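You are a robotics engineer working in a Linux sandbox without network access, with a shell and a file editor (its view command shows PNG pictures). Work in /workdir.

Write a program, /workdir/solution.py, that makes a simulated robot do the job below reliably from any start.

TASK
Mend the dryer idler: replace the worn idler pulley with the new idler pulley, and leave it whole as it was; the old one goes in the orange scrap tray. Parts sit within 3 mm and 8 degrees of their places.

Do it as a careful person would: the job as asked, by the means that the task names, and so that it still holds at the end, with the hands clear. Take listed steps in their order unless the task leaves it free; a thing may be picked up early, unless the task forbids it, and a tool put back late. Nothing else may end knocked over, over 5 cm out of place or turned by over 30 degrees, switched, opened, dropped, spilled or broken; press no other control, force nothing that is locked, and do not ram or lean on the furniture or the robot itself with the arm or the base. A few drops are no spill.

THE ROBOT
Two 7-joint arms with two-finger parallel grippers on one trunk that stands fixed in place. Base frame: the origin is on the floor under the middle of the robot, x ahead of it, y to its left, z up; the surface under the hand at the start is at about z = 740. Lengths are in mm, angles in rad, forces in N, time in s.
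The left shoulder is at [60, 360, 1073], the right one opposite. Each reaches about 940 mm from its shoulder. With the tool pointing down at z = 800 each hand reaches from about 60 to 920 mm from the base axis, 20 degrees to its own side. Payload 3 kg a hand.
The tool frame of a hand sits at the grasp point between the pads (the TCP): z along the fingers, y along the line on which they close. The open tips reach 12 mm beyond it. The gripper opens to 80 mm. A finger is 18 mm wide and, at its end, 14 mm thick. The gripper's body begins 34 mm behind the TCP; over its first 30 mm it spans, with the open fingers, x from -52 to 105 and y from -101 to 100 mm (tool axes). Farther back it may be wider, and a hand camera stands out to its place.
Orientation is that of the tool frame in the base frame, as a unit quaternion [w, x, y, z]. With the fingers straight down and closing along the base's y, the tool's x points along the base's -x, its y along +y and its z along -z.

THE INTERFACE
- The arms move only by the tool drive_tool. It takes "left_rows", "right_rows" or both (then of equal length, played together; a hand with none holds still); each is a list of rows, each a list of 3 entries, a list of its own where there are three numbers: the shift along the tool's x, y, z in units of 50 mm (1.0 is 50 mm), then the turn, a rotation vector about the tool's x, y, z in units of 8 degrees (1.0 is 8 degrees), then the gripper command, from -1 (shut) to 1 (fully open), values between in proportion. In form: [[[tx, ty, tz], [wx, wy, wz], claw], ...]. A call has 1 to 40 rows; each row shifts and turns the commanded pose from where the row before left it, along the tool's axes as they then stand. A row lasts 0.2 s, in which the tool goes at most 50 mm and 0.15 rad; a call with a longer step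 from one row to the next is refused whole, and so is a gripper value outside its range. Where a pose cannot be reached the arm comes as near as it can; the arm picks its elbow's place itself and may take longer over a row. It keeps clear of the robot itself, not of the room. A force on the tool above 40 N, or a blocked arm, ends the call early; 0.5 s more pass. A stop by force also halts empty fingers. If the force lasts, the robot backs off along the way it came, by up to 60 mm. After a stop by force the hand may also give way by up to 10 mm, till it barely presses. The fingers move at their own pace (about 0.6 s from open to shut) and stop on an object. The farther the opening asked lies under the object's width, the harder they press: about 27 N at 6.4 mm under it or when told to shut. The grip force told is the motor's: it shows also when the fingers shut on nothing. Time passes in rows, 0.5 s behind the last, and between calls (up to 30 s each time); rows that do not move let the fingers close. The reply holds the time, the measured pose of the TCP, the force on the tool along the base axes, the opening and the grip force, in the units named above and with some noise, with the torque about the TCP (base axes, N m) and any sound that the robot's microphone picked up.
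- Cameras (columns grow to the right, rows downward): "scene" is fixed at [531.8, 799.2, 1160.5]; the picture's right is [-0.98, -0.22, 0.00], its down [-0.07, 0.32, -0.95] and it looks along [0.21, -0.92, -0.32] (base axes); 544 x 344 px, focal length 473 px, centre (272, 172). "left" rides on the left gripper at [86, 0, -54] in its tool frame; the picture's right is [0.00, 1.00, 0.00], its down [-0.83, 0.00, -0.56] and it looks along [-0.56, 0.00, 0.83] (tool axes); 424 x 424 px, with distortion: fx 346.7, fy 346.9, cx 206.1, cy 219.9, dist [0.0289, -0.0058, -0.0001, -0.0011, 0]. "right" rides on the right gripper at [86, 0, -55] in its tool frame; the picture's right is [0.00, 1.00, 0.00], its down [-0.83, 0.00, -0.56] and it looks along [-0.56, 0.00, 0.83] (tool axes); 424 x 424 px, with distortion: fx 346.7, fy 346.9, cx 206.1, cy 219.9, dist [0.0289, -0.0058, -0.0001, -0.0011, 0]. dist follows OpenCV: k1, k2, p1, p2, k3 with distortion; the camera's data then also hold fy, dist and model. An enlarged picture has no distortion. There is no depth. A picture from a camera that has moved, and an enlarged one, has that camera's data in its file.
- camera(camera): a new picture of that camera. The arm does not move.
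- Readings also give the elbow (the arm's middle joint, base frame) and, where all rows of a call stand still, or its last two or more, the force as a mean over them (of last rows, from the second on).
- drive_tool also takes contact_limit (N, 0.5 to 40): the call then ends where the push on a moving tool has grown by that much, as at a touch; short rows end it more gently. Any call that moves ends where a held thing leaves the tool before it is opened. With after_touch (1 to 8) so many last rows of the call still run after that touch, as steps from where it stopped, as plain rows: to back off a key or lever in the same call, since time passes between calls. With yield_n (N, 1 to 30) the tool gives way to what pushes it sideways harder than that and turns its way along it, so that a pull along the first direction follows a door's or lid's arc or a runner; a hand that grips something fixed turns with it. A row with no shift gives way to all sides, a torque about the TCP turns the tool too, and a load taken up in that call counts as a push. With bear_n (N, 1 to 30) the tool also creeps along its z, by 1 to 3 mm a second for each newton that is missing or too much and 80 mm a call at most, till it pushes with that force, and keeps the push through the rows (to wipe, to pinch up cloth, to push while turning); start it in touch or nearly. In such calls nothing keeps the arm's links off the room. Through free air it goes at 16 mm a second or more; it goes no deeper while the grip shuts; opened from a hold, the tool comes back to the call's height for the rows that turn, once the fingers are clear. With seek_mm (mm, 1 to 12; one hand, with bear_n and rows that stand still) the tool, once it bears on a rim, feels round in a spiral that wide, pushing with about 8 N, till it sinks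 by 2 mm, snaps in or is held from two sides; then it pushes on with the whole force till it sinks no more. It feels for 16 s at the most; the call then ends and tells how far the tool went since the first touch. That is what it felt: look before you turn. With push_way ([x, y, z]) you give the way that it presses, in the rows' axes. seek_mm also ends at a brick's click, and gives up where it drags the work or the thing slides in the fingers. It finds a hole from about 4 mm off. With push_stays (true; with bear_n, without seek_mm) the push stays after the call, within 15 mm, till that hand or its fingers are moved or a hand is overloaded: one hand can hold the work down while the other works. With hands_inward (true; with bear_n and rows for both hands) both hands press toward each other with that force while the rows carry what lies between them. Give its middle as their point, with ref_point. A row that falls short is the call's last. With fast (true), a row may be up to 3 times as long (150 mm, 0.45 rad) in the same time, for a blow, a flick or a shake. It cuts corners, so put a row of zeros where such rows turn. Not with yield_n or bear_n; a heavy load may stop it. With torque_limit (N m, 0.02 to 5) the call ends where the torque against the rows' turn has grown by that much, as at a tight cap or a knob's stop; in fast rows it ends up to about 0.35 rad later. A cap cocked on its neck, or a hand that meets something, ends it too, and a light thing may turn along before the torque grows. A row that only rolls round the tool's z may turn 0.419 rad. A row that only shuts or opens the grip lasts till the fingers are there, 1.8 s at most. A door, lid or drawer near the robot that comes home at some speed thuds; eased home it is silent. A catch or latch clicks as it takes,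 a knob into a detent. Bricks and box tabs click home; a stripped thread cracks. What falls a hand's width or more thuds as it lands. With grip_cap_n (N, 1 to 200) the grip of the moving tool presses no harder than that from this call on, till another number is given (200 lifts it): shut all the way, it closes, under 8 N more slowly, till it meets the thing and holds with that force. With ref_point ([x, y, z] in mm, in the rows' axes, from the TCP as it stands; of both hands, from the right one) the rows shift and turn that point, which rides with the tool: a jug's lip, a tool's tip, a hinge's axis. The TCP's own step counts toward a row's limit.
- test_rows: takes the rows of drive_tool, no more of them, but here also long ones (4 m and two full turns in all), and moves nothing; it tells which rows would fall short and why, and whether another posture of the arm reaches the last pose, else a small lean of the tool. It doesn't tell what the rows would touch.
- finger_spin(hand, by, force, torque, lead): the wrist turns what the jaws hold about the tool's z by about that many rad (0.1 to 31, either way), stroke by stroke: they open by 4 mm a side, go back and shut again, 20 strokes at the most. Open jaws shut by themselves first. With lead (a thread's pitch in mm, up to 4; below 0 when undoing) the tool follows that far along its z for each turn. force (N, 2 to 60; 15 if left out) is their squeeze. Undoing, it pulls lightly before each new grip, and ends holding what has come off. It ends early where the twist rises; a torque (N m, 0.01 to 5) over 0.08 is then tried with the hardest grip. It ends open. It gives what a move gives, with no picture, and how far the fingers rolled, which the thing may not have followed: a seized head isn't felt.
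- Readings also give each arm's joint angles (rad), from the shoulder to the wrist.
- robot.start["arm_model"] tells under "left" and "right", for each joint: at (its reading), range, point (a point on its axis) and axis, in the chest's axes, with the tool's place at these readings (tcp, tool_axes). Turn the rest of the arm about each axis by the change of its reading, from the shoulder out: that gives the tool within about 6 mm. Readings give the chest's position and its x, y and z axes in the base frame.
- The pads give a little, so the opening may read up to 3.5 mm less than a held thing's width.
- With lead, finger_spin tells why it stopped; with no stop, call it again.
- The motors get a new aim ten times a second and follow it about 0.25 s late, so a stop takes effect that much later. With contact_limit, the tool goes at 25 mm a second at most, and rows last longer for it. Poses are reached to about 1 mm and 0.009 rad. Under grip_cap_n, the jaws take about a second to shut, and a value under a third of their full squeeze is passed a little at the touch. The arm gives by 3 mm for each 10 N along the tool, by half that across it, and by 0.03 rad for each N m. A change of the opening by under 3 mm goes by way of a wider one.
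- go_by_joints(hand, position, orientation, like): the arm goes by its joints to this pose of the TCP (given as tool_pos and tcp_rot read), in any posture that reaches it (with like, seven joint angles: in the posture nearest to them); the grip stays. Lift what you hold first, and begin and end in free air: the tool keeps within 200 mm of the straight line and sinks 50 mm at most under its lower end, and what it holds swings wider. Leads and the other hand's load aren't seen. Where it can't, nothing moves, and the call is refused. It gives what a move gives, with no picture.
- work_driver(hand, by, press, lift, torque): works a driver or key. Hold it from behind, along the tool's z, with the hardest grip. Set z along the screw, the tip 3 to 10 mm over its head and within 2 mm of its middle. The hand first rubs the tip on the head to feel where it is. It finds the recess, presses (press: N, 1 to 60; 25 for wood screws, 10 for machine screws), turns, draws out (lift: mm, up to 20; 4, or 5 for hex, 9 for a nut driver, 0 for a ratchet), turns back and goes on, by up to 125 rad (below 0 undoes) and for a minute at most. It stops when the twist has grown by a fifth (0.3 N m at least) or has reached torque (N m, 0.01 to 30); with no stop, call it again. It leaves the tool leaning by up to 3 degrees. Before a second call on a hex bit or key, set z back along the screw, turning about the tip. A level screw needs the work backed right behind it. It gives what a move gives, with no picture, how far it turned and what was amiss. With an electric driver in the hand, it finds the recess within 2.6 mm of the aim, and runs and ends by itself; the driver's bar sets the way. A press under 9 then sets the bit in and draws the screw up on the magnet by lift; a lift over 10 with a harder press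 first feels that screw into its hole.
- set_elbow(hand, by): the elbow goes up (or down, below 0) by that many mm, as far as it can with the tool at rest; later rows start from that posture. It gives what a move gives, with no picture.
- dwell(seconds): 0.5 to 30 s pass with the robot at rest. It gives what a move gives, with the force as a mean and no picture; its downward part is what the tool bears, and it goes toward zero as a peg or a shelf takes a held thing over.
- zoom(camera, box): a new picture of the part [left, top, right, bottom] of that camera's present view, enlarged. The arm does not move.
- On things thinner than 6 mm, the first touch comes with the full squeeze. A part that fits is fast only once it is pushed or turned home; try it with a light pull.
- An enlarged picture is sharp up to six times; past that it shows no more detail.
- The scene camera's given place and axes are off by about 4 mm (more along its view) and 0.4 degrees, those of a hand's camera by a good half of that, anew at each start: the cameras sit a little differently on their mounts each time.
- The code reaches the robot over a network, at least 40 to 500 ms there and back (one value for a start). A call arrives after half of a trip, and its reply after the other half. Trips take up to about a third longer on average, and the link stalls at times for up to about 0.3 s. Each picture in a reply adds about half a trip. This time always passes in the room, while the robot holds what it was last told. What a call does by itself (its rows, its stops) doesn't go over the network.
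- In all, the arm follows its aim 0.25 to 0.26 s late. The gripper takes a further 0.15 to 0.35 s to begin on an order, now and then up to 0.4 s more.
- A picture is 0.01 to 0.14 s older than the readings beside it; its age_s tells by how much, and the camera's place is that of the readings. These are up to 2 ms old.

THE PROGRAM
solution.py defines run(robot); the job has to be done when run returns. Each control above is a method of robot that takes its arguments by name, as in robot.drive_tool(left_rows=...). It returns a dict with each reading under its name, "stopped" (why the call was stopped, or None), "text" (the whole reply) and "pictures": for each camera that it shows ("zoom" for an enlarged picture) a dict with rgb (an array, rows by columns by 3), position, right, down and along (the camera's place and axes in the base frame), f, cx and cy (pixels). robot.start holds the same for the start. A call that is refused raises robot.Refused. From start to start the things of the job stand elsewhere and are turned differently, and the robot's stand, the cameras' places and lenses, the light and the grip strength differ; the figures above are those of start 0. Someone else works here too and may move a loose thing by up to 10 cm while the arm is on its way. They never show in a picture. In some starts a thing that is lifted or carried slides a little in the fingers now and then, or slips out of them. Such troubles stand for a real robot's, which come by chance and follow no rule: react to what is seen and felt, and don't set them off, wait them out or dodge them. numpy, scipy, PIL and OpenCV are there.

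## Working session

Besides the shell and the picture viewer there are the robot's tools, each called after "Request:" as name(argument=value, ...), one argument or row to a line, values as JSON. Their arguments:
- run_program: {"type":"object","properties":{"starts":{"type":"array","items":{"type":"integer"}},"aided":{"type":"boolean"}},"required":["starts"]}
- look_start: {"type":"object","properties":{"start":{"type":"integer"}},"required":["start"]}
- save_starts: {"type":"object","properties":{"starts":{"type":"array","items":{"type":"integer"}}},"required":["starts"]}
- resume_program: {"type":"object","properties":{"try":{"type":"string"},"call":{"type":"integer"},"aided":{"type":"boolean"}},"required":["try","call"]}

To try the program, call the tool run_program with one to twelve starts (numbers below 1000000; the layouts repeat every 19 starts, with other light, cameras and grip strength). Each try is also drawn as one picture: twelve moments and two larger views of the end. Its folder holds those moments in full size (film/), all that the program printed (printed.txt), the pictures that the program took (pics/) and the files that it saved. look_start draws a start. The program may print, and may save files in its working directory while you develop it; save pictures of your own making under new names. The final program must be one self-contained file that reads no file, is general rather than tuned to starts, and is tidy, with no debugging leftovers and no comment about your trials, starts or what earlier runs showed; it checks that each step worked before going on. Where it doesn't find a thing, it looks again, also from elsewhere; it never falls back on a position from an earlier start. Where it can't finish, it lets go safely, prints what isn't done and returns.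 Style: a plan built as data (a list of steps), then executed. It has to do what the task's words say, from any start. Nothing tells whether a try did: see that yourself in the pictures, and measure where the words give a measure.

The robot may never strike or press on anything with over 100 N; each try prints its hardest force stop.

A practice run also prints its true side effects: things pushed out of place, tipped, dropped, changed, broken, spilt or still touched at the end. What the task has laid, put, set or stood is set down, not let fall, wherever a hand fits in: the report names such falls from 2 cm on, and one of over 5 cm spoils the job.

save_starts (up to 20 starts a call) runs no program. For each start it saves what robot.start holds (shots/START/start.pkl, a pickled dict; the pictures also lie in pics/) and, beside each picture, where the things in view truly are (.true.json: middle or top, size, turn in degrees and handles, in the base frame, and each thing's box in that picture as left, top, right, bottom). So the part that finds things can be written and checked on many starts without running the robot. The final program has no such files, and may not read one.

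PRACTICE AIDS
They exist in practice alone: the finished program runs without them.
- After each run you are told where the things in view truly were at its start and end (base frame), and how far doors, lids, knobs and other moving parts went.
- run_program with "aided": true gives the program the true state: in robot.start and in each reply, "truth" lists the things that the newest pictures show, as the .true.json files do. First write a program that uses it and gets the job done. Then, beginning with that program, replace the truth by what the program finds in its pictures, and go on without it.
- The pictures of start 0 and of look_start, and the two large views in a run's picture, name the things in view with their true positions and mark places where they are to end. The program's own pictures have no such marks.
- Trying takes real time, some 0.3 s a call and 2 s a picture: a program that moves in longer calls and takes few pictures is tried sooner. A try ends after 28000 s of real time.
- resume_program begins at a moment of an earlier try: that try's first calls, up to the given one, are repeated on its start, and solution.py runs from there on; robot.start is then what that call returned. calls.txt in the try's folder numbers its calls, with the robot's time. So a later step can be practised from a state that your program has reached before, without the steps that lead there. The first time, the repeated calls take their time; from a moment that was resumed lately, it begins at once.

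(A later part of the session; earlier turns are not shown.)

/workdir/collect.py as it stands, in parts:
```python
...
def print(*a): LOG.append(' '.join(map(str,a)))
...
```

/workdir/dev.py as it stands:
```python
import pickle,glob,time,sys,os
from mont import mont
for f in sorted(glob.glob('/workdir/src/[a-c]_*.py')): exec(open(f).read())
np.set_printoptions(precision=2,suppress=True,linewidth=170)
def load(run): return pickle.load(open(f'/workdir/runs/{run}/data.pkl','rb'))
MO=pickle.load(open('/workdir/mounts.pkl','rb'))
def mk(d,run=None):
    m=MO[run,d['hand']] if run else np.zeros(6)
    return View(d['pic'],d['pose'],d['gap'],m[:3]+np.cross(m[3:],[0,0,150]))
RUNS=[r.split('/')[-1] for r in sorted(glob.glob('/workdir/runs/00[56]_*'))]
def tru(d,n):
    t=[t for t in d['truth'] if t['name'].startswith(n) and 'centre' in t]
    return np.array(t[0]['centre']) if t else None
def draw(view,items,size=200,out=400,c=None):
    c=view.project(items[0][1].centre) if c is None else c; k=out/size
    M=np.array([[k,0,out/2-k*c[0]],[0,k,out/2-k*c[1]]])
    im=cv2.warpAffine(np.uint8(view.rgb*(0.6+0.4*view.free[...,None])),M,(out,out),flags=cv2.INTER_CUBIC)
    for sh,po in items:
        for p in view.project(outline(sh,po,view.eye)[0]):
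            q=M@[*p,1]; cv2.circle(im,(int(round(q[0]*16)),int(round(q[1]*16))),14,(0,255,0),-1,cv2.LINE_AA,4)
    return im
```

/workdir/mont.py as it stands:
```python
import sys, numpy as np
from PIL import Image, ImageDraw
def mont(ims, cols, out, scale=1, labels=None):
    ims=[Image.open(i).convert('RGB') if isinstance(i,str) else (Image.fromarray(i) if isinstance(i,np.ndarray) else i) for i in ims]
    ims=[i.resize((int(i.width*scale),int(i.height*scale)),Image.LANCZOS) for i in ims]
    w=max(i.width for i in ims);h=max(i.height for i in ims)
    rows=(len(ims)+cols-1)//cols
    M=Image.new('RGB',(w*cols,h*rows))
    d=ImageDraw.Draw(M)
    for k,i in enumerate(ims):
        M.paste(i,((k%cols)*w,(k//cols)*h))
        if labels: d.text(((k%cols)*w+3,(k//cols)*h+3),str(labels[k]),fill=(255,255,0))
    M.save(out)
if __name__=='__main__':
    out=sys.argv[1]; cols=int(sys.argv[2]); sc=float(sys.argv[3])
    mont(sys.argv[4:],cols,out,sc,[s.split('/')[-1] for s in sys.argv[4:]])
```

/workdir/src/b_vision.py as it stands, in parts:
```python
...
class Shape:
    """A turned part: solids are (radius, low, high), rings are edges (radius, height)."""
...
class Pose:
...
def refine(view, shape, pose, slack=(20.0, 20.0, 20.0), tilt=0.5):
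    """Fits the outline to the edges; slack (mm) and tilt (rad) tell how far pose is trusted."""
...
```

View /workdir/start0/pics/000_scene.png

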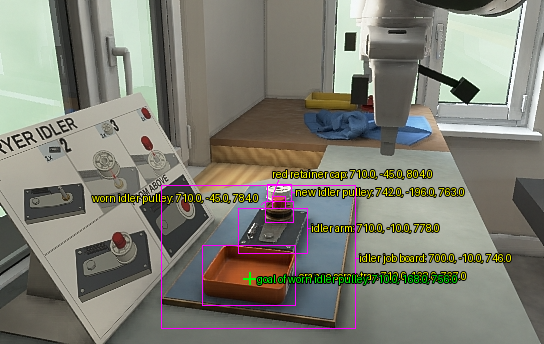

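```bash
cd /workdir && python -c "
from dev import *
D=load('006_start22')
ims=[np.uint8(d['pic']['rgb']) for d in D]
print([(d['tag'],d['hand']) for d in D])
sel=[i for i,d in enumerate(D) if d['tag'] in ('survey','shaft','cap_loose','cap_held','new_held','tray_full','new','cap_in','done')]
mont([ims[i] for i in sel][:12],4,'v/a.png',0.9,[D[i]['tag'] for i in sel][:12])
"; cat shots/0/*scene*.true.json | head -c 2500; ls shots/0 shots/0/*
```

```text
[('survey', 'right'), ('idler', 'right'), ('idler', 'right'), ('idler', 'right'), ('idler', 'right'), ('cap_open', 'right'), ('cap_held', 'right'), ('cap_held', 'right'), ('cap_loose', 'right'), ('tray', 'left'), ('worn', 'left'), ('worn', 'left'), ('worn', 'left'), ('worn', 'left'), ('worn_open', 'left'), ('worn_held', 'left'), ('worn_held_tray', 'left'), ('tray_full', 'left'), ('shaft', 'right'), ('new', 'right'), ('new', 'right'), ('new_open', 'right'), ('new_held', 'right'), ('new_held', 'right'), ('new_in', 'right'), ('new_on', 'right'), ('cap_loose', 'right'), ('cap_held', 'right'), ('cap_held', 'right')]
shots/0/start.pkl

shots/0:
pics
start.pkl

shots/0/pics:
000_left.json
000_left.png
000_left.true.json
000_right.json
000_right.png
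000_right.true.json
000_scene.json
000_scene.png
000_scene.true.jsoncat: 'shots/0/*scene*.true.json': No such file or directory
```

View /workdir/v/a.png

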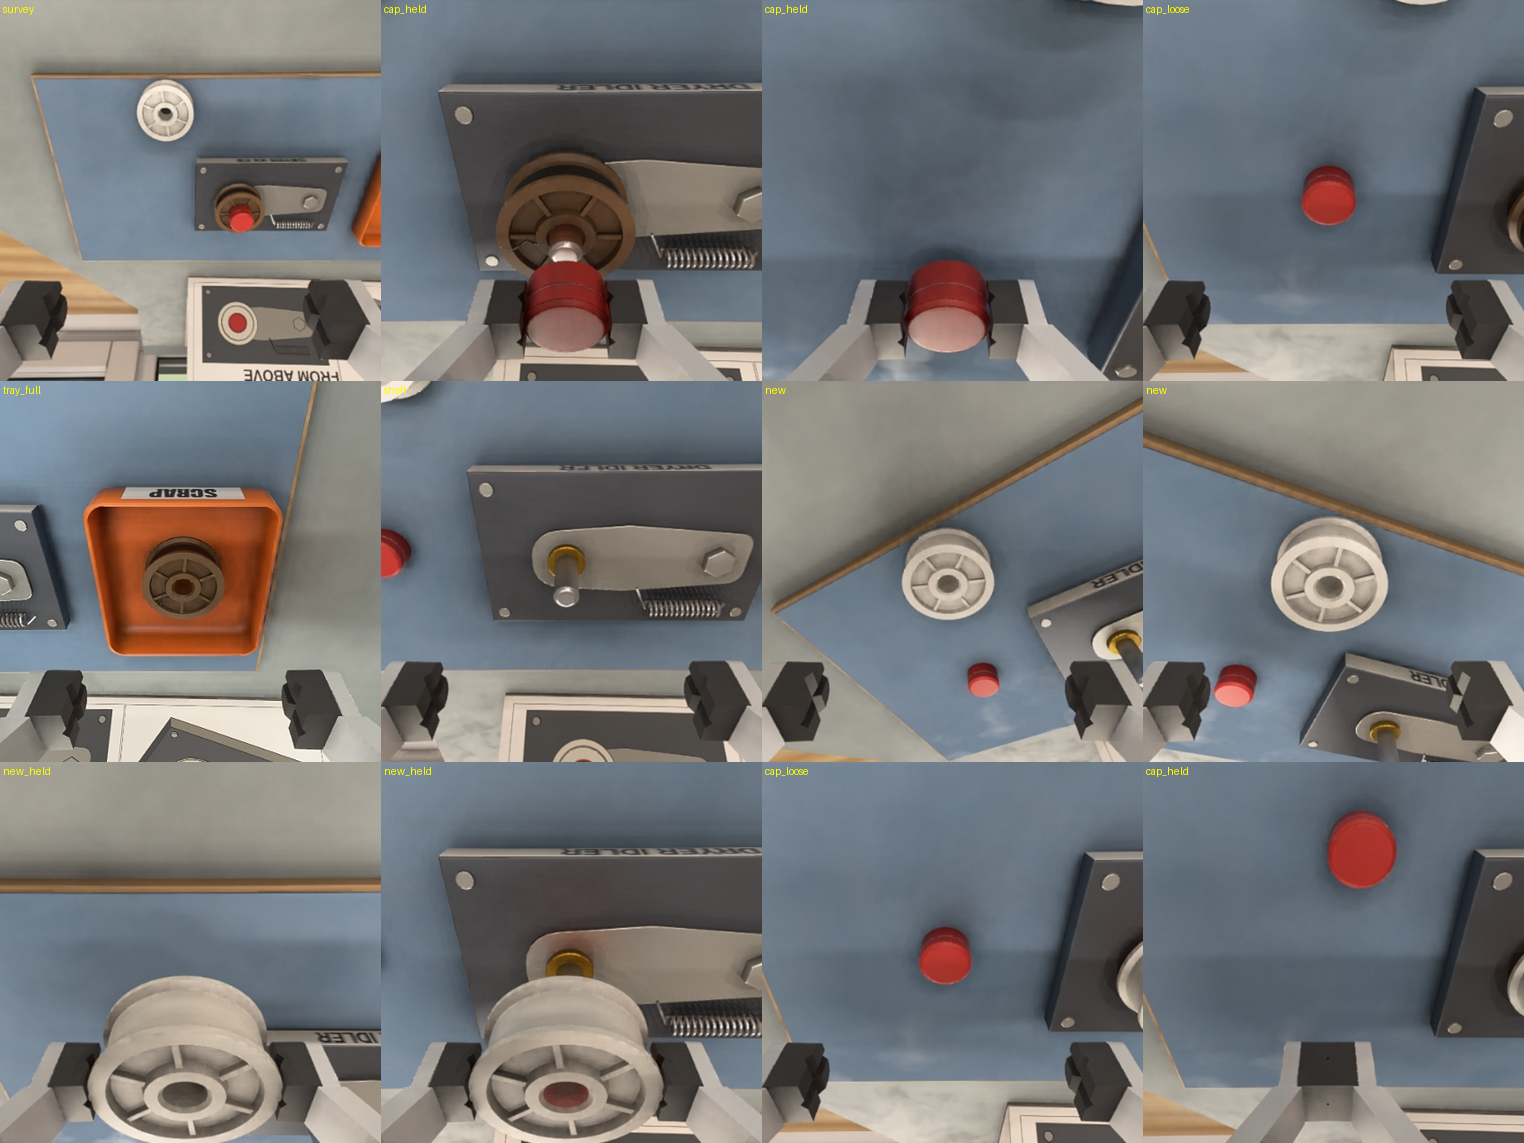

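```bash
cd /workdir && cat > t6.py <<'E'
from dev import *
ims=[]
for run in ['006_start22','006_start23','006_start24','005_start1']:
    for d in load(run):
        v=mk(d,run)
        if d['tag']=='cap_loose' and len([1 for i in ims])%3==0:
            T=tru(d,'red'); ims.append(draw(v,[(Shape(CAP.solids,((13,-8),(13,6.8),(11.75,7.8))),Pose(T))],90,380))
        elif d['tag']=='shaft' and len(ims)%3==1:
            T=tru(d,'idler arm')+[0,-35,6]; ims.append(draw(v,[(Shape(((6,-11,20),(10,-13,-11)),((10,-11),(10,-13),(4.7,21.2),(6,20),(6,-11))),Pose(T))],100,380))
        elif d['tag']=='cap_held' and len(ims)%3==2 and d['gap']>10:
            T=tru(d,'red'); ims.append(draw(v,[(Shape(CAP.solids,((13,-8),(13,6.8),(11.75,7.8))),Pose(T))],150,380))
mont(ims[:12],4,'v/a.png')
E
python t6.py
```

```text
(no output)
```

View /workdir/v/a.png

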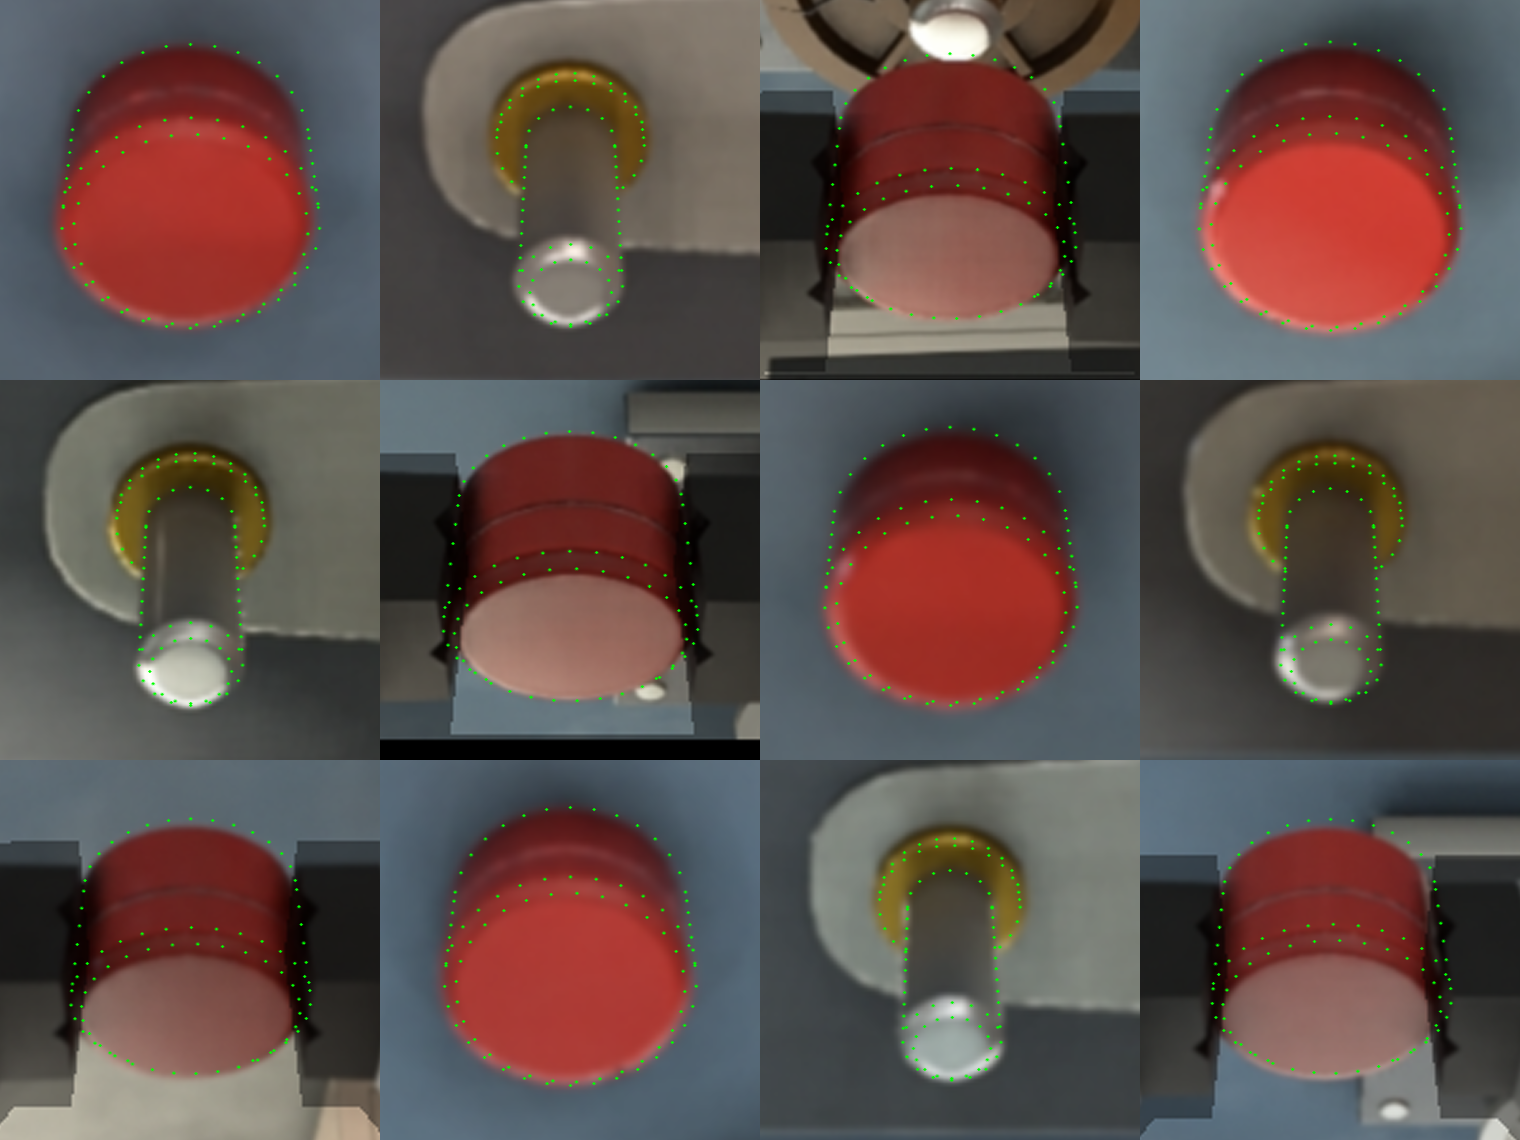

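```bash
cd /workdir && cat > t7.py <<'E'
from dev import *
import collections
data=collections.defaultdict(list)
for run in RUNS:
    for d in load(run):
        if d['tag']=='cap_loose': data['loose'].append((mk(d,run),tru(d,'red')))
        if d['tag']=='cap_held' and d['gap']>10: data['held'].append((mk(d,run),tru(d,'red')))
        if d['tag']=='shaft': data['shaft'].append((mk(d,run),tru(d,'idler arm')+[0,-35,6]))
def test(name,shape,keys,**k):
    for key in keys:
        E=[]
        for v,T in data[key]:
            p=refine(v,shape,Pose(T+[0.4,0.3,0.3]),**k)
            E.append([*(p.centre-T),np.degrees(p.axis[0]),np.degrees(p.axis[1]),p.match])
        print(name,key,len(E),'med',np.median(E,0),'sd',np.std(E,0))
test('old',CAP,['loose','held'])
for rt,ht in ((11.4,8),(11.6,8)):
  for rb,hb in ((12.8,-7.7),(13,-7.6)):
    test(f'{rt} {rb}',Shape(((12.9,-7.5,6.6),(rt,6.6,ht)),((rb,hb),(rt,ht))),['loose','held'])
    test(f'{rt} {rb} +',Shape(((12.9,-7.5,6.6),(rt,6.6,ht)),((rb,hb),(rt,ht),(12.9,6.6))),['loose','held'])
for sh in (SHAFT,Shape(((6,-11,17),(6.4,17,19.5),(10.2,-13,-11)),((10.3,-11.3),(10.3,-12.7),(6.4,19.3),(6,-11))),Shape(((6,-11,17),(6.4,17,19.5),(10.2,-13,-11)),((10.4,-11.5),(6.4,19.3),(4.7,21.2))),Shape(((6,-11,17),(6.4,17,19.5),(10.2,-13,-11)),((10.4,-12),(6.3,19.5)))):
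    test('shaft',sh,['shaft'],tilt=0.001)
    test('shaft z',sh,['shaft'],tilt=0.001,slack=(20,20,0.2))
E
python t7.py
```

```text
old loose 22 med [ 0.77 -0.   -0.29  1.44 -0.27  0.84] sd [1.18 0.33 1.96 1.01 1.25 0.06]
old held 38 med [ 1.24 -0.01 -0.37  1.29 -0.26  0.91] sd [0.69 0.42 0.47 0.7  0.41 0.07]
11.4 12.8 loose 22 med [-0.45  0.02  1.45  0.8  -0.12  0.87] sd [1.13 0.39 1.98 0.6  0.66 0.05]
11.4 12.8 held 38 med [-0.05 -0.1   0.22  0.48 -0.3   0.93] sd [0.58 0.42 0.46 0.52 0.32 0.06]
11.4 12.8 + loose 22 med [ 0.15 -0.05  0.19  0.41  0.02  0.86] sd [0.77 0.37 1.28 0.52 0.61 0.05]
11.4 12.8 + held 38 med [ 0.03 -0.06  0.18  0.58 -0.23  0.93] sd [0.62 0.42 0.46 0.52 0.33 0.06]
11.4 13 loose 22 med [ 0.15 -0.05  0.48  0.42 -0.06  0.86] sd [1.   0.38 1.86 0.6  0.64 0.04]
11.4 13 held 38 med [ 0.29 -0.09 -0.    0.34 -0.29  0.94] sd [0.6  0.42 0.47 0.5  0.38 0.07]
11.4 13 + loose 22 med [ 0.5  -0.06 -0.34 -0.12 -0.02  0.86] sd [0.81 0.36 1.33 0.53 0.71 0.04]
11.4 13 + held 38 med [ 0.36 -0.04 -0.04  0.38 -0.22  0.91] sd [0.61 0.41 0.45 0.53 0.37 0.06]
11.6 12.8 loose 22 med [-0.21 -0.    0.93  1.66 -0.29  0.85] sd [1.11 0.36 1.92 0.63 0.87 0.06]
11.6 12.8 held 38 med [ 0.11 -0.05  0.05  1.17 -0.24  0.92] sd [0.64 0.43 0.48 0.6  0.37 0.07]
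11.6 12.8 + loose 22 med [-0.04 -0.08  0.45  0.75 -0.33  0.84] sd [0.77 0.37 1.25 0.86 0.95 0.07]
11.6 12.8 + held 38 med [ 0.15 -0.04  0.06  1.21 -0.3   0.91] sd [0.61 0.42 0.45 0.52 0.29 0.06]
11.6 13 loose 22 med [ 0.33 -0.03  0.35  1.23 -0.19  0.87] sd [1.1  0.37 2.04 0.95 0.54 0.06]
11.6 13 held 38 med [ 0.39 -0.04 -0.2   1.03 -0.32  0.91] sd [0.67 0.44 0.49 0.65 0.47 0.07]
11.6 13 + loose 22 med [ 0.53 -0.07 -0.1   0.21 -0.24  0.83] sd [0.7  0.37 1.09 0.94 1.02 0.07]
11.6 13 + held 38 med [ 0.42 -0.05 -0.16  1.02 -0.37  0.91] sd [0.6  0.42 0.46 0.53 0.36 0.06]
shaft shaft 12 med [-4.31 -0.03  5.75 -0.   -0.    0.8 ] sd [0.83 0.46 1.04 0.   0.   0.06]
shaft z shaft 12 med [-0.18  0.14  0.31  0.   -0.    0.67] sd [0.23 0.35 0.01 0.   0.   0.08]
shaft shaft 12 med [-2.59  0.03  3.47  0.   -0.    0.83] sd [1.14 0.43 1.29 0.   0.   0.05]
shaft z shaft 12 med [-0.52  0.09  0.32  0.   -0.    0.78] sd [0.29 0.37 0.01 0.   0.   0.08]
shaft shaft 12 med [-2.74 -0.03  3.69  0.   -0.    0.84] sd [1.84 0.39 2.25 0.   0.   0.07]
shaft z shaft 12 med [-0.05 -0.05  0.3  -0.   -0.    0.77] sd [0.25 0.39 0.01 0.   0.   0.06]
shaft shaft 12 med [-2.05 -0.02  2.66 -0.   -0.    0.86] sd [0.59 0.41 0.64 0.   0.   0.04]
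shaft z shaft 12 med [-0.49 -0.06  0.32  0.   -0.    0.82] sd [0.31 0.39 0.01 0.   0.   0.08]
```

```bash
cd /workdir && sed -n '/^def job/,$p' solution.py; cut -c1-260 runs/007_start1/log.txt | tail -75; ls runs/007_start1; head -20 runs/007_start1/calls.txt
```

```text
def job(b):
    h='right'; cap=b.T('red'); pul=b.T('worn')
    def trials(seat,hover,force,tag):
        for mode in ('seek','yield'):
            for off in ([0,0,0],[2,0,0],[0,-3,0],[-3,3,0]):
                b.fine(h,seat+off+Z*hover,DOWN); t0=b.last['t']; p0=b.pose(h)[0]
                if mode=='seek':
                    b.last=b.r.drive_tool(right_rows=[[[0,0,0],[0,0,0],-1]]*10,bear_n=force,seek_mm=5)
                    b.cmd[h]=(b.pose(h)[0],DOWN)
                else:
                    b.go(h,seat+off-Z*4,DOWN,step=2,yield_n=2,contact_limit=force)
                    b.cmd[h]=(b.pose(h)[0],DOWN)
                L=b.last
                print('##',tag,mode,(p0-seat).round(1),'->',(b.pose(h)[0]-seat).round(1),'dt %.1f'%(L['t']-t0),L['right_contact_force'],L['right_tcp_rot'],L['stopped'],[l for l in L['text'].split('\n') if not l.startswith(('left','right','t:','chest','stopped'))])
                b.go(h,b.cmd[h][0]*[1,1,0]+Z*(seat[2]+hover+4),DOWN,step=6)
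                b.snap(h,tag); print('##    in hand',b.T(tag)-b.pose(h)[0],b.truth[tag]['tilt'],b.T('arm'))
    b.go(h,cap+Z*60,DOWN,claw=0.2); b.fine(h,cap+Z*7,DOWN); b.grip(h,-1); seat=b.pose(h)[0]; b.go(h,cap+Z*30,step=5)
    trials(seat,12,18,'red')
    park=cap+[-95,0,0]; park[2]=760
    b.go(h,cap+Z*30); b.go(h,park+Z*72,DOWN); b.go(h,park+Z*14,DOWN); b.go(h,park,DOWN,step=3,contact_limit=4); b.grip(h,0.2)
    b.go(h,park+Z*72,DOWN,claw=1); b.go(h,pul+Z*50); b.fine(h,pul+Z*8,DOWN); b.grip(h,-1); seat=b.pose(h)[0]; b.go(h,pul+Z*48,step=6)
    trials(seat,35,10,'worn')
52.6 r [710.7   4.1 817.4] err [ 1.   1.9 10.2] [-4. -8.  2.] w658 F [-5.1, 0.7, 15.2] gap 25.3 37.1  
## red yield [ 0.6 -4.  12.4] -> [ 1.  -1.1  6.2] dt 2.2 [-5.1, 0.7, 15.2] [0.004, -0.001, 1.0, -0.002] None []
53.6 r [708.8   3.7 816.2] err [ -1.9  -0.4 -11. ] [-6. -8.  2.] w659 F [4.5, 4.2, -2.5] gap 25.3 36.6  
##    in hand [ 0.2  0.3 -7.2] 6 [709.  39. 778.]
54.7 r [708.4   4.2 815.9] err [ 1.7 -4.  -7.3] [ -8. -16.   0.] w658 F [7.8, 0.0, 1.4] gap 25.3 36.2  
55.5 r [706.6   4.3 817. ] err [-0.1 -3.9 -6.2] [-14. -12.  -2.] w658 F [7.2, -3.3, -2.7] gap 25.3 36.8  
56.3 r [703.3  11.2 822.9] err [-3.4  3.  -0.3] [-12.  -6.   2.] w658 F [-0.2, 0.6, -0.4] gap 25.3 36.1  
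57.2 r [707.    8.4 823.6] err [0.3 0.2 0.4] [-10.  -6.   0.] w658 F [0.1, -0.3, -0.5] gap 25.3 36.5  
59.5 r [708.5   9.3 820.6] err [ 1.8  1.1 13.4] [-10. -18.   0.] w659 F [0.0, 0.2, 1.5] gap 25.3 36.2 stopped in row 8 (right hand): the force on the tool changed by as much as was asked; the commanded pose now lies on the row's line, as far along as the tool 
## red yield [-2.7  3.2 12.4] -> [-1.2  4.1  9.4] dt 2.3 [0.0, 0.2, 1.5] [0.009, 0.0, 1.0, -0.005] stopped in row 8 (right hand): the force on the tool changed by as much as was asked; the commanded pose now lies on the row's line, as far along as the tool got
60.5 r [707.9   8.9 826.1] err [-0.6 -0.4 -1.1] [-10. -16.   0.] w659 F [0.3, -0.4, -0.7] gap 25.3 36.1  
##    in hand [ 0.1  0.1 -7.1] 6 [708.  39. 778.]
61.6 r [708.5   5.1 832.4] err [-1.5  0.1 -1.6] [-10. -16.   0.] w658 F [0.5, 0.4, -0.6] gap 25.3 36.2  
62.8 r [614.8   3.7 829.1] err [-0.2 -1.3 -2.9] [-10. -18.   0.] w577 F [0.4, -0.7, 0.0] gap 25.3 36.7  
63.9 r [617.1   2.7 770.1] err [ 2.1 -2.3 -3.9] [ -8. -18.   0.] w584 F [0.2, 0.5, 0.3] gap 25.3 36.9  
65.2 r [616.8   2.5 768.5] err [ 1.8 -2.5  8.5] [-10. -16.   0.] w586 F [0.1, 0.6, 0.8] gap 25.3 36.0 stopped in row 3 (right hand): the force on the tool changed by as much as was asked; the commanded pose now lies on the row's line, as far along as the tool 
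66.5 r [616.1   3.3 768.7] err [-0.7  0.8  0.2] [0. 0. 0.] w583 F [0.1, -0.3, 0.2] gap 47.8 0.1  
68.0 r [613.9   5.2 831.6] err [-1.1  0.2 -0.4] [0. 2. 2.] w577 F [-0.3, -0.2, -0.8] gap 80.1 0.0  
69.2 r [707.6   7.4 834.3] err [-2.4  2.4  0.3] [-2.  4.  2.] w658 F [0.3, 0.6, 0.5] gap 80.1 0.0  
70.5 r [708.2   8.  791. ] err [-1.8  3.  -1. ] [0. 2. 2.] w662 F [-0.7, 0.0, 0.1] gap 80.1 0.1  
71.3 r [710.1   4.7 793.3] err [ 0.1 -0.3  1.3] [0. 2. 2.] w662 F [0.9, 1.0, 0.6] gap 80.1 0.1  
72.2 r [710.3   4.5 793.4] err [ 0.3 -0.5  1.4] [0. 2. 2.] w662 F [-0.6, 0.2, -0.3] gap 80.1 0.0  
73.0 r [709.5   5.3 791.2] err [-0.5  0.3 -0.8] [0. 2. 2.] w662 F [-0.1, 0.0, 0.6] gap 80.1 0.0  
75.1 r [709.5   4.8 791.1] err [-0.5 -0.2 -0.9] [-4.  2.  0.] w662 F [-0.8, -4.2, -0.7] gap 55.4 37.3  
77.2 r [710.4   4.7 831.3] err [ 0.4 -0.3 -0.7] [-2.  2.  0.] w658 F [-0.1, -0.8, 0.0] gap 55.4 36.9  
78.0 r [709.9   4.4 824.5] err [ 0.4 -0.4 -1.6] [-2.  2.  0.] w658 F [-0.3, 0.8, -0.4] gap 55.4 36.4  
78.9 r [710.    4.1 826.6] err [ 0.5 -0.7  0.5] [-2.  2.  0.] w658 F [0.6, 0.6, -0.6] gap 55.4 36.4  
79.7 r [709.8   5.9 826.3] err [0.3 1.1 0.2] [-2.  2.  0.] w658 F [0.5, -0.1, 0.2] gap 55.4 37.0  
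80.5 r [709.   5. 826.] err [-0.5  0.2 -0.1] [-2.  2.  0.] w658 F [-0.3, -0.4, -0.4] gap 55.4 36.8  
## worn seek [-0.5  0.2 34.9] -> [-1.1 -1.  -0.2] dt 12.1 [-0.5, -2.5, 0.4] [-0.001, 0.001, 1.0, -0.004] stopped in row 10 (right hand): it sank and bears again, or is held from two sides; the commanded pose is now the measured one ['the right tool went since 
94.7 r [709.6   4.1 829.3] err [ 1.2  0.3 -0.8] [-8.  2. -2.] w656 F [0.0, -0.1, -1.3] gap 55.4 37.1  
##    in hand [-3.6 -0.1 -7.3] 0 [707.  38. 778.]
95.7 r [711.8   5.1 825.1] err [ 0.3  0.3 -1. ] [-8.  4. -2.] w660 F [0.0, -0.2, -0.6] gap 55.4 37.0  
96.6 r [712.    5.3 826.5] err [0.5 0.5 0.4] [-8.  2. -2.] w660 F [0.5, -0.2, 0.0] gap 55.4 36.9  
## worn seek [ 2.5  0.5 35.4] -> [-0.4 -1.4 -0.1] dt 6.0 [-1.0, -1.1, 0.5] [0.002, 0.001, 1.0, -0.002] stopped in row 10 (right hand): it sank and bears again, or is held from two sides; the commanded pose is now the measured one ['the right tool went since th
104.6 r [708.5   3.6 830.5] err [-0.6  0.2  0.4] [-4. -2. -2.] w657 F [-0.6, 0.1, -1.3] gap 55.4 36.1  
##    in hand [-2.5  0.4 -7.5] 0 [707.  38. 778.]
105.7 r [710.1   2.4 825.4] err [ 0.6  0.6 -0.7] [-4. -4.  0.] w657 F [0.0, 0.0, -0.1] gap 55.4 37.2  
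106.5 r [708.5   1.2 826.6] err [-1.  -0.6  0.5] [-4. -4.  0.] w657 F [0.3, -1.1, 0.0] gap 55.4 36.5  
107.4 r [709.1   1.9 825.8] err [-0.4  0.1 -0.3] [-4. -2.  0.] w657 F [-0.6, -0.5, 0.0] gap 55.4 37.3  
## worn seek [-0.4 -2.9 34.7] -> [-0.5 -2.   0.1] dt 3.8 [0.7, -0.1, 0.0] [0.0, 0.0, 1.0, -0.001] stopped in row 10 (right hand): it sank and bears again, or is held from two sides; the commanded pose is now the measured one ['the right tool went since the fir
113.3 r [709.1   2.8 830.4] err [0.1 0.  0.3] [-2.  0.  0.] w657 F [0.6, -0.9, -1.1] gap 55.4 37.4  
##    in hand [-3.1  0.2 -7.4] 0 [707.  38. 778.]
114.5 r [706.2   8.5 825.6] err [-0.3  0.7 -0.5] [-2.  0.  0.] w657 F [0.8, 0.3, -0.2] gap 55.4 37.1  
115.4 r [707.2   7.8 826.6] err [0.7 0.  0.5] [-2.  0.  0.] w657 F [-0.7, -0.6, 0.1] gap 55.4 37.1  
## worn seek [-2.3  3.  35.5] -> [-1.  -1.2  0. ] dt 6.1 [-0.3, -0.7, 0.6] [0.002, 0.0, 1.0, -0.002] stopped in row 10 (right hand): it sank and bears again, or is held from two sides; the commanded pose is now the measured one ['the right tool went since the 
123.5 r [708.7   3.8 830.2] err [0.2 0.2 0.1] [-4. -2.  0.] w656 F [-0.5, -0.8, -0.4] gap 55.4 37.1  
##    in hand [-2.7  0.2 -7.2] 0 [707.  38. 778.]
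124.6 r [709.9   5.9 825.8] err [ 0.4  1.1 -0.3] [-4. -4.  0.] w658 F [0.0, 0.1, -0.8] gap 55.4 37.0  
125.4 r [709.1   3.9 825.9] err [-0.4 -0.9 -0.2] [-4. -2.  0.] w658 F [0.2, 0.8, -0.3] gap 55.4 36.4  
126.3 r [709.6   4.7 826.5] err [ 0.1 -0.1  0.4] [-4. -4.  0.] w658 F [0.4, 0.0, 0.5] gap 55.4 37.3  
128.2 r [709.6   4.8 821.6] err [ 0.1  0.  34.5] [-4. -2.  0.] w662 F [-0.6, -0.5, 0.2] gap 55.4 36.8 stopped in row 7 (right hand): the force on the tool changed by as much as was asked; the commanded pose now lies on the row's line, as far along as the tool 
## worn yield [ 0.1 -0.1 35.4] -> [ 0.1  0.  30.5] dt 1.9 [-0.6, -0.5, 0.2] [0.001, 0.0, 1.0, -0.002] stopped in row 7 (right hand): the force on the tool changed by as much as was asked; the commanded pose now lies on the row's line, as far along as the tool 
129.2 r [710.    5.2 830.5] err [0.4 0.4 0.4] [-4. -2.  0.] w658 F [-0.4, -0.6, -0.6] gap 55.4 37.0  
##    in hand [-3.  -0.2 -7.5] 0 [707.  38. 778.]
130.2 r [712.3   4.7 826.7] err [ 0.8 -0.1  0.6] [-4. -4.  0.] w660 F [0.7, 0.2, 0.4] gap 55.4 37.1  
131.1 r [712.    4.1 825.9] err [ 0.5 -0.7 -0.2] [-4. -4.  0.] w660 F [-0.5, 0.9, -0.2] gap 55.4 36.7  
132.8 r [711.7   4.5 823.1] err [ 0.2 -0.3 36. ] [-4. -2.  0.] w663 F [-1.1, 0.5, 0.7] gap 55.4 37.0 stopped in row 6 (right hand): the force on the tool changed by as much as was asked; the commanded pose now lies on the row's line, as far along as the tool g
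## worn yield [ 2.5 -0.7 34.8] -> [ 2.2 -0.3 32. ] dt 1.7 [-1.1, 0.5, 0.7] [0.001, 0.0, 1.0, -0.002] stopped in row 6 (right hand): the force on the tool changed by as much as was asked; the commanded pose now lies on the row's line, as far along as the tool g
133.8 r [711.6   4.4 829.7] err [-0.1 -0.1 -0.4] [-4. -4.  0.] w660 F [0.8, 0.1, -0.7] gap 55.4 36.9  
##    in hand [-2.6 -0.4 -6.7] 0 [707.  38. 778.]
134.9 r [7.091e+02 7.000e-01 8.260e+02] err [-0.4 -1.1 -0.1] [-4. -4.  0.] w657 F [0.8, -0.2, 0.2] gap 55.4 36.7  
135.7 r [709.7   1.8 825.8] err [ 0.2  0.  -0.3] [-4. -2.  0.] w657 F [-0.5, 0.0, -0.8] gap 55.4 37.0  
140.4 r [708.9   2.8 791.1] err [-0.6  1.   4. ] [-2. -4.  0.] w660 F [0.3, 1.2, 4.9] gap 55.4 37.0  
## worn yield [ 0.2 -3.  34.7] -> [-0.6 -2.   0. ] dt 4.7 [0.3, 1.2, 4.9] [0.002, 0.0, 1.0, -0.001] None []
142.4 r [708.8   2.3 827. ] err [-0.1 -0.5 -3.1] [-4. -2.  0.] w656 F [0.0, -0.3, -0.6] gap 55.4 37.0  
##    in hand [-3.8  0.7 -7. ] 0 [707.  38. 778.]
143.5 r [706.4   7.8 823.5] err [-0.1  0.  -2.6] [-4. -4.  0.] w657 F [-1.0, 1.1, -0.6] gap 55.4 37.3  
144.3 r [705.5   8.7 825.6] err [-1.   0.9 -0.5] [-4. -4.  0.] w657 F [0.5, -0.1, -0.8] gap 55.4 36.5  
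145.2 r [706.4   6.7 826.4] err [-0.1 -1.1  0.3] [-4. -4.  0.] w657 F [0.1, -0.6, -0.8] gap 55.4 36.8  
146.0 r [706.3   8.2 826.3] err [-0.2  0.4  0.2] [-4. -4.  0.] w657 F [-0.4, 0.8, 0.3] gap 55.4 37.0  
147.9 r [707.5   8.5 823. ] err [ 1.   0.7 35.9] [-4. -4.  0.] w661 F [0.1, 0.2, 0.9] gap 55.4 37.3 stopped in row 7 (right hand): the force on the tool changed by as much as was asked; the commanded pose now lies on the row's line, as far along as the tool go
## worn yield [-3.2  3.4 35.2] -> [-2.   3.7 31.9] dt 1.9 [0.1, 0.2, 0.9] [0.002, 0.0, 1.0, -0.002] stopped in row 7 (right hand): the force on the tool changed by as much as was asked; the commanded pose now lies on the row's line, as far along as the tool go
149.0 r [707.2   8.5 829.5] err [-0.3  0.  -0.6] [-4. -2.  0.] w658 F [1.0, -0.2, -0.8] gap 55.4 37.0  
##    in hand [-3.2  0.5 -6.5] 0 [707.  38. 778.]
calls.txt
data.pkl
film
film.png
log.txt
pics
printed.txt
solution.py
1 2.6 s drive_tool
2 3.6 s drive_tool
3 4.5 s drive_tool
4 6.2 s drive_tool
5 7.9 s drive_tool
6 8.7 s drive_tool
7 9.6 s drive_tool
8 10.4 s drive_tool
9 13.2 s drive_tool
10 14.4 s drive_tool
11 14.6 s camera
12 15.5 s drive_tool
13 16.3 s drive_tool
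14 20.1 s drive_tool
15 21.4 s drive_tool
16 21.5 s camera
17 22.4 s drive_tool
18 23.2 s drive_tool
19 24.1 s drive_tool
20 27.1 s drive_tool
```

```bash
cd /workdir && python -c "
import json,pickle,numpy as np
for i in range(19):
    T={}
    for c in ('scene','left','right'):
        j=json.load(open(f'shots/{i}/pics/000_{c}.true.json'))
        for t in (j if isinstance(j,list) else j.get('things',j)):
            if 'centre' in t: T[t['name']]=np.round(t['centre']).astype(int).tolist()
    s=pickle.load(open(f'shots/{i}/start.pkl','rb'))
    print(i,T.get('worn idler pulley'),T.get('new idler pulley'),np.round(s['left_tool_pos']),np.round(s['right_tool_pos']),np.round(s['right_tcp_rot'],2),s['chest position'] if 'chest position' in s else '')
print([k for k in s]); print([j['range'] for j in s['arm_model']['right']['joints']] if 'joints' in s['arm_model']['right'] else s['arm_model']['right'])
"
```

```text
0 [710, -45, 784] [742, -196, 763] [518. 146. 995.] [ 556. -216. 1036.] [0. 0. 1. 0.] [-0.2, 0.1, 1073.2]
1 [710, 5, 784] [718, -161, 763] [ 591.  286. 1043.] [ 594. -300. 1094.] [0. 0. 1. 0.] [-0.0, 0.2, 1073.0]
2 [760, -95, 784] [656, -263, 763] [ 576.  215. 1048.] [ 434. -287. 1008.] [0. 0. 1. 0.] [0.2, -0.1, 1073.1]
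3 [660, 55, 784] [552, -26, 763] [ 445.  278. 1019.] [ 588. -192. 1062.] [0. 0. 1. 0.] [-0.1, -0.1, 1073.0]
4 [660, 5, 784] [709, -178, 763] [ 482.  180. 1090.] [ 523. -154. 1068.] [0. 0. 1. 0.] [0.1, 0.1, 1073.1]
5 [760, -45, 784] [659, -56, 763] [ 587.  191. 1009.] [ 638. -218. 1089.] [0. 0. 1. 0.] [0.0, 0.0, 1073.1]
6 [660, -145, 784] [617, -280, 763] [ 503.  128. 1026.] [ 518. -410. 1035.] [0. 0. 1. 0.] [-0.1, -0.1, 1073.2]
7 [710, 55, 784] [696, -165, 762] [ 525.  297. 1057.] [ 549. -223. 1070.] [0. 0. 1. 0.] [0.0, 0.0, 1073.0]
8 [760, -45, 784] [751, -153, 763] [ 537.  234. 1013.] [ 636. -267. 1046.] [0. 0. 1. 0.] [-0.0, 0.0, 1073.1]
9 [710, -45, 784] [743, -182, 763] [ 550.  166. 1006.] [ 612. -304. 1034.] [0. 0. 1. 0.] [-0.0, 0.0, 1073.0]
10 [710, -45, 784] [699, -249, 763] [ 595.  244. 1033.] [ 515. -829. 1008.] [0. 0. 1. 0.] [0.1, 0.2, 1073.0]
11 [760, 5, 784] [662, -134, 763] [624. 289. 998.] [ 536. -212. 1036.] [0. 0. 1. 0.] [0.2, -0.1, 1073.0]
12 [760, -45, 784] [651, -144, 763] [ 606.  178. 1015.] [ 613. -274. 1068.] [0. 0. 1. 0.] [0.1, -0.0, 1072.9]
13 [710, 5, 784] [638, -120, 763] [ 490.  277. 1008.] [ 625. -178. 1066.] [0. 0. 1. 0.] [-0.1, 0.1, 1073.2]
14 [760, -95, 784] [782, -289, 763] [ 556.  224. 1079.] [ 604. -353. 1039.] [0. 0. 1. 0.] [0.1, -0.0, 1073.0]
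15 [710, -145, 784] [645, -304, 763] [ 660.  200. 1018.] [ 440. -337. 1092.] [0. 0. 1. 0.] [0.1, 0.1, 1072.9]
16 [660, 5, 784] [694, -216, 761] [ 505.  254. 1059.] [ 535. -175. 1036.] [ 0. -0.  1.  0.] [-0.2, 0.0, 1073.0]
17 [710, 5, 784] [617, 14, 763] [ 547.  252. 1090.] [ 647. -210. 1021.] [0. 0. 1. 0.] [0.0, -0.1, 1073.0]
18 [760, -45, 784] [705, -168, 763] [ 553.  270. 1010.] [ 550. -256. 1102.] [0. 0. 1. 0.] [-0.1, -0.1, 1073.0]
['stopped', 'text', 't', 'left_tool_pos', 'left_tcp_rot', 'left_contact_force', 'left_wrist_torque', 'left_finger_gap', 'left_grip_force', 'left_joint angles', 'left_elbow', 'right_tool_pos', 'right_tcp_rot', 'right_contact_force', 'right_wrist_torque', 'right_finger_gap', 'right_grip_force', 'right_joint angles', 'right_elbow', 'chest position', 'chest axes', 'pictures', 'arm_model']
{'at': [0.10908, -0.16284, 0.09529, 2.17276, 0.0171, 1.13097, 0.196], 'range': [[-2.86234, 2.86234], [-1.72788, 1.72788], [-2.86234, 2.86234], [0.10472, 3.03687], [-2.86234, 2.86234], [-0.57596, 3.12414], [-3.64774, 2.07694]], 'point': [[60.0, -360.0, 0.0], [60.0, -360.0, 0.0], [9.1, -365.6, 311.8], [88.8, -348.9, 325.1], [463.8, -273.1, 236.2], [463.8, -273.1, 236.2], [550.1, -255.9, 129.2]], 'axis': [[0.0, 0.0, 1.0], [-0.1089, 0.994, 0.0], [-0.1611, -0.0177, 0.9868], [-0.2018, 0.9793, -0.0154], [0.8875, 0.1762, -0.4258], [-0.1947, 0.9809, 0.0001], [0.0, 0.0, -1.0]], 'slides': [False, False, False, False, False, False, False], 'tcp': [550.1, -255.9, 29.2], 'tool_axes': [[-1.0, 0.0001, 0.0], [0.0001, 1.0, 0.0], [0.0, 0.0, -1.0]]}
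```

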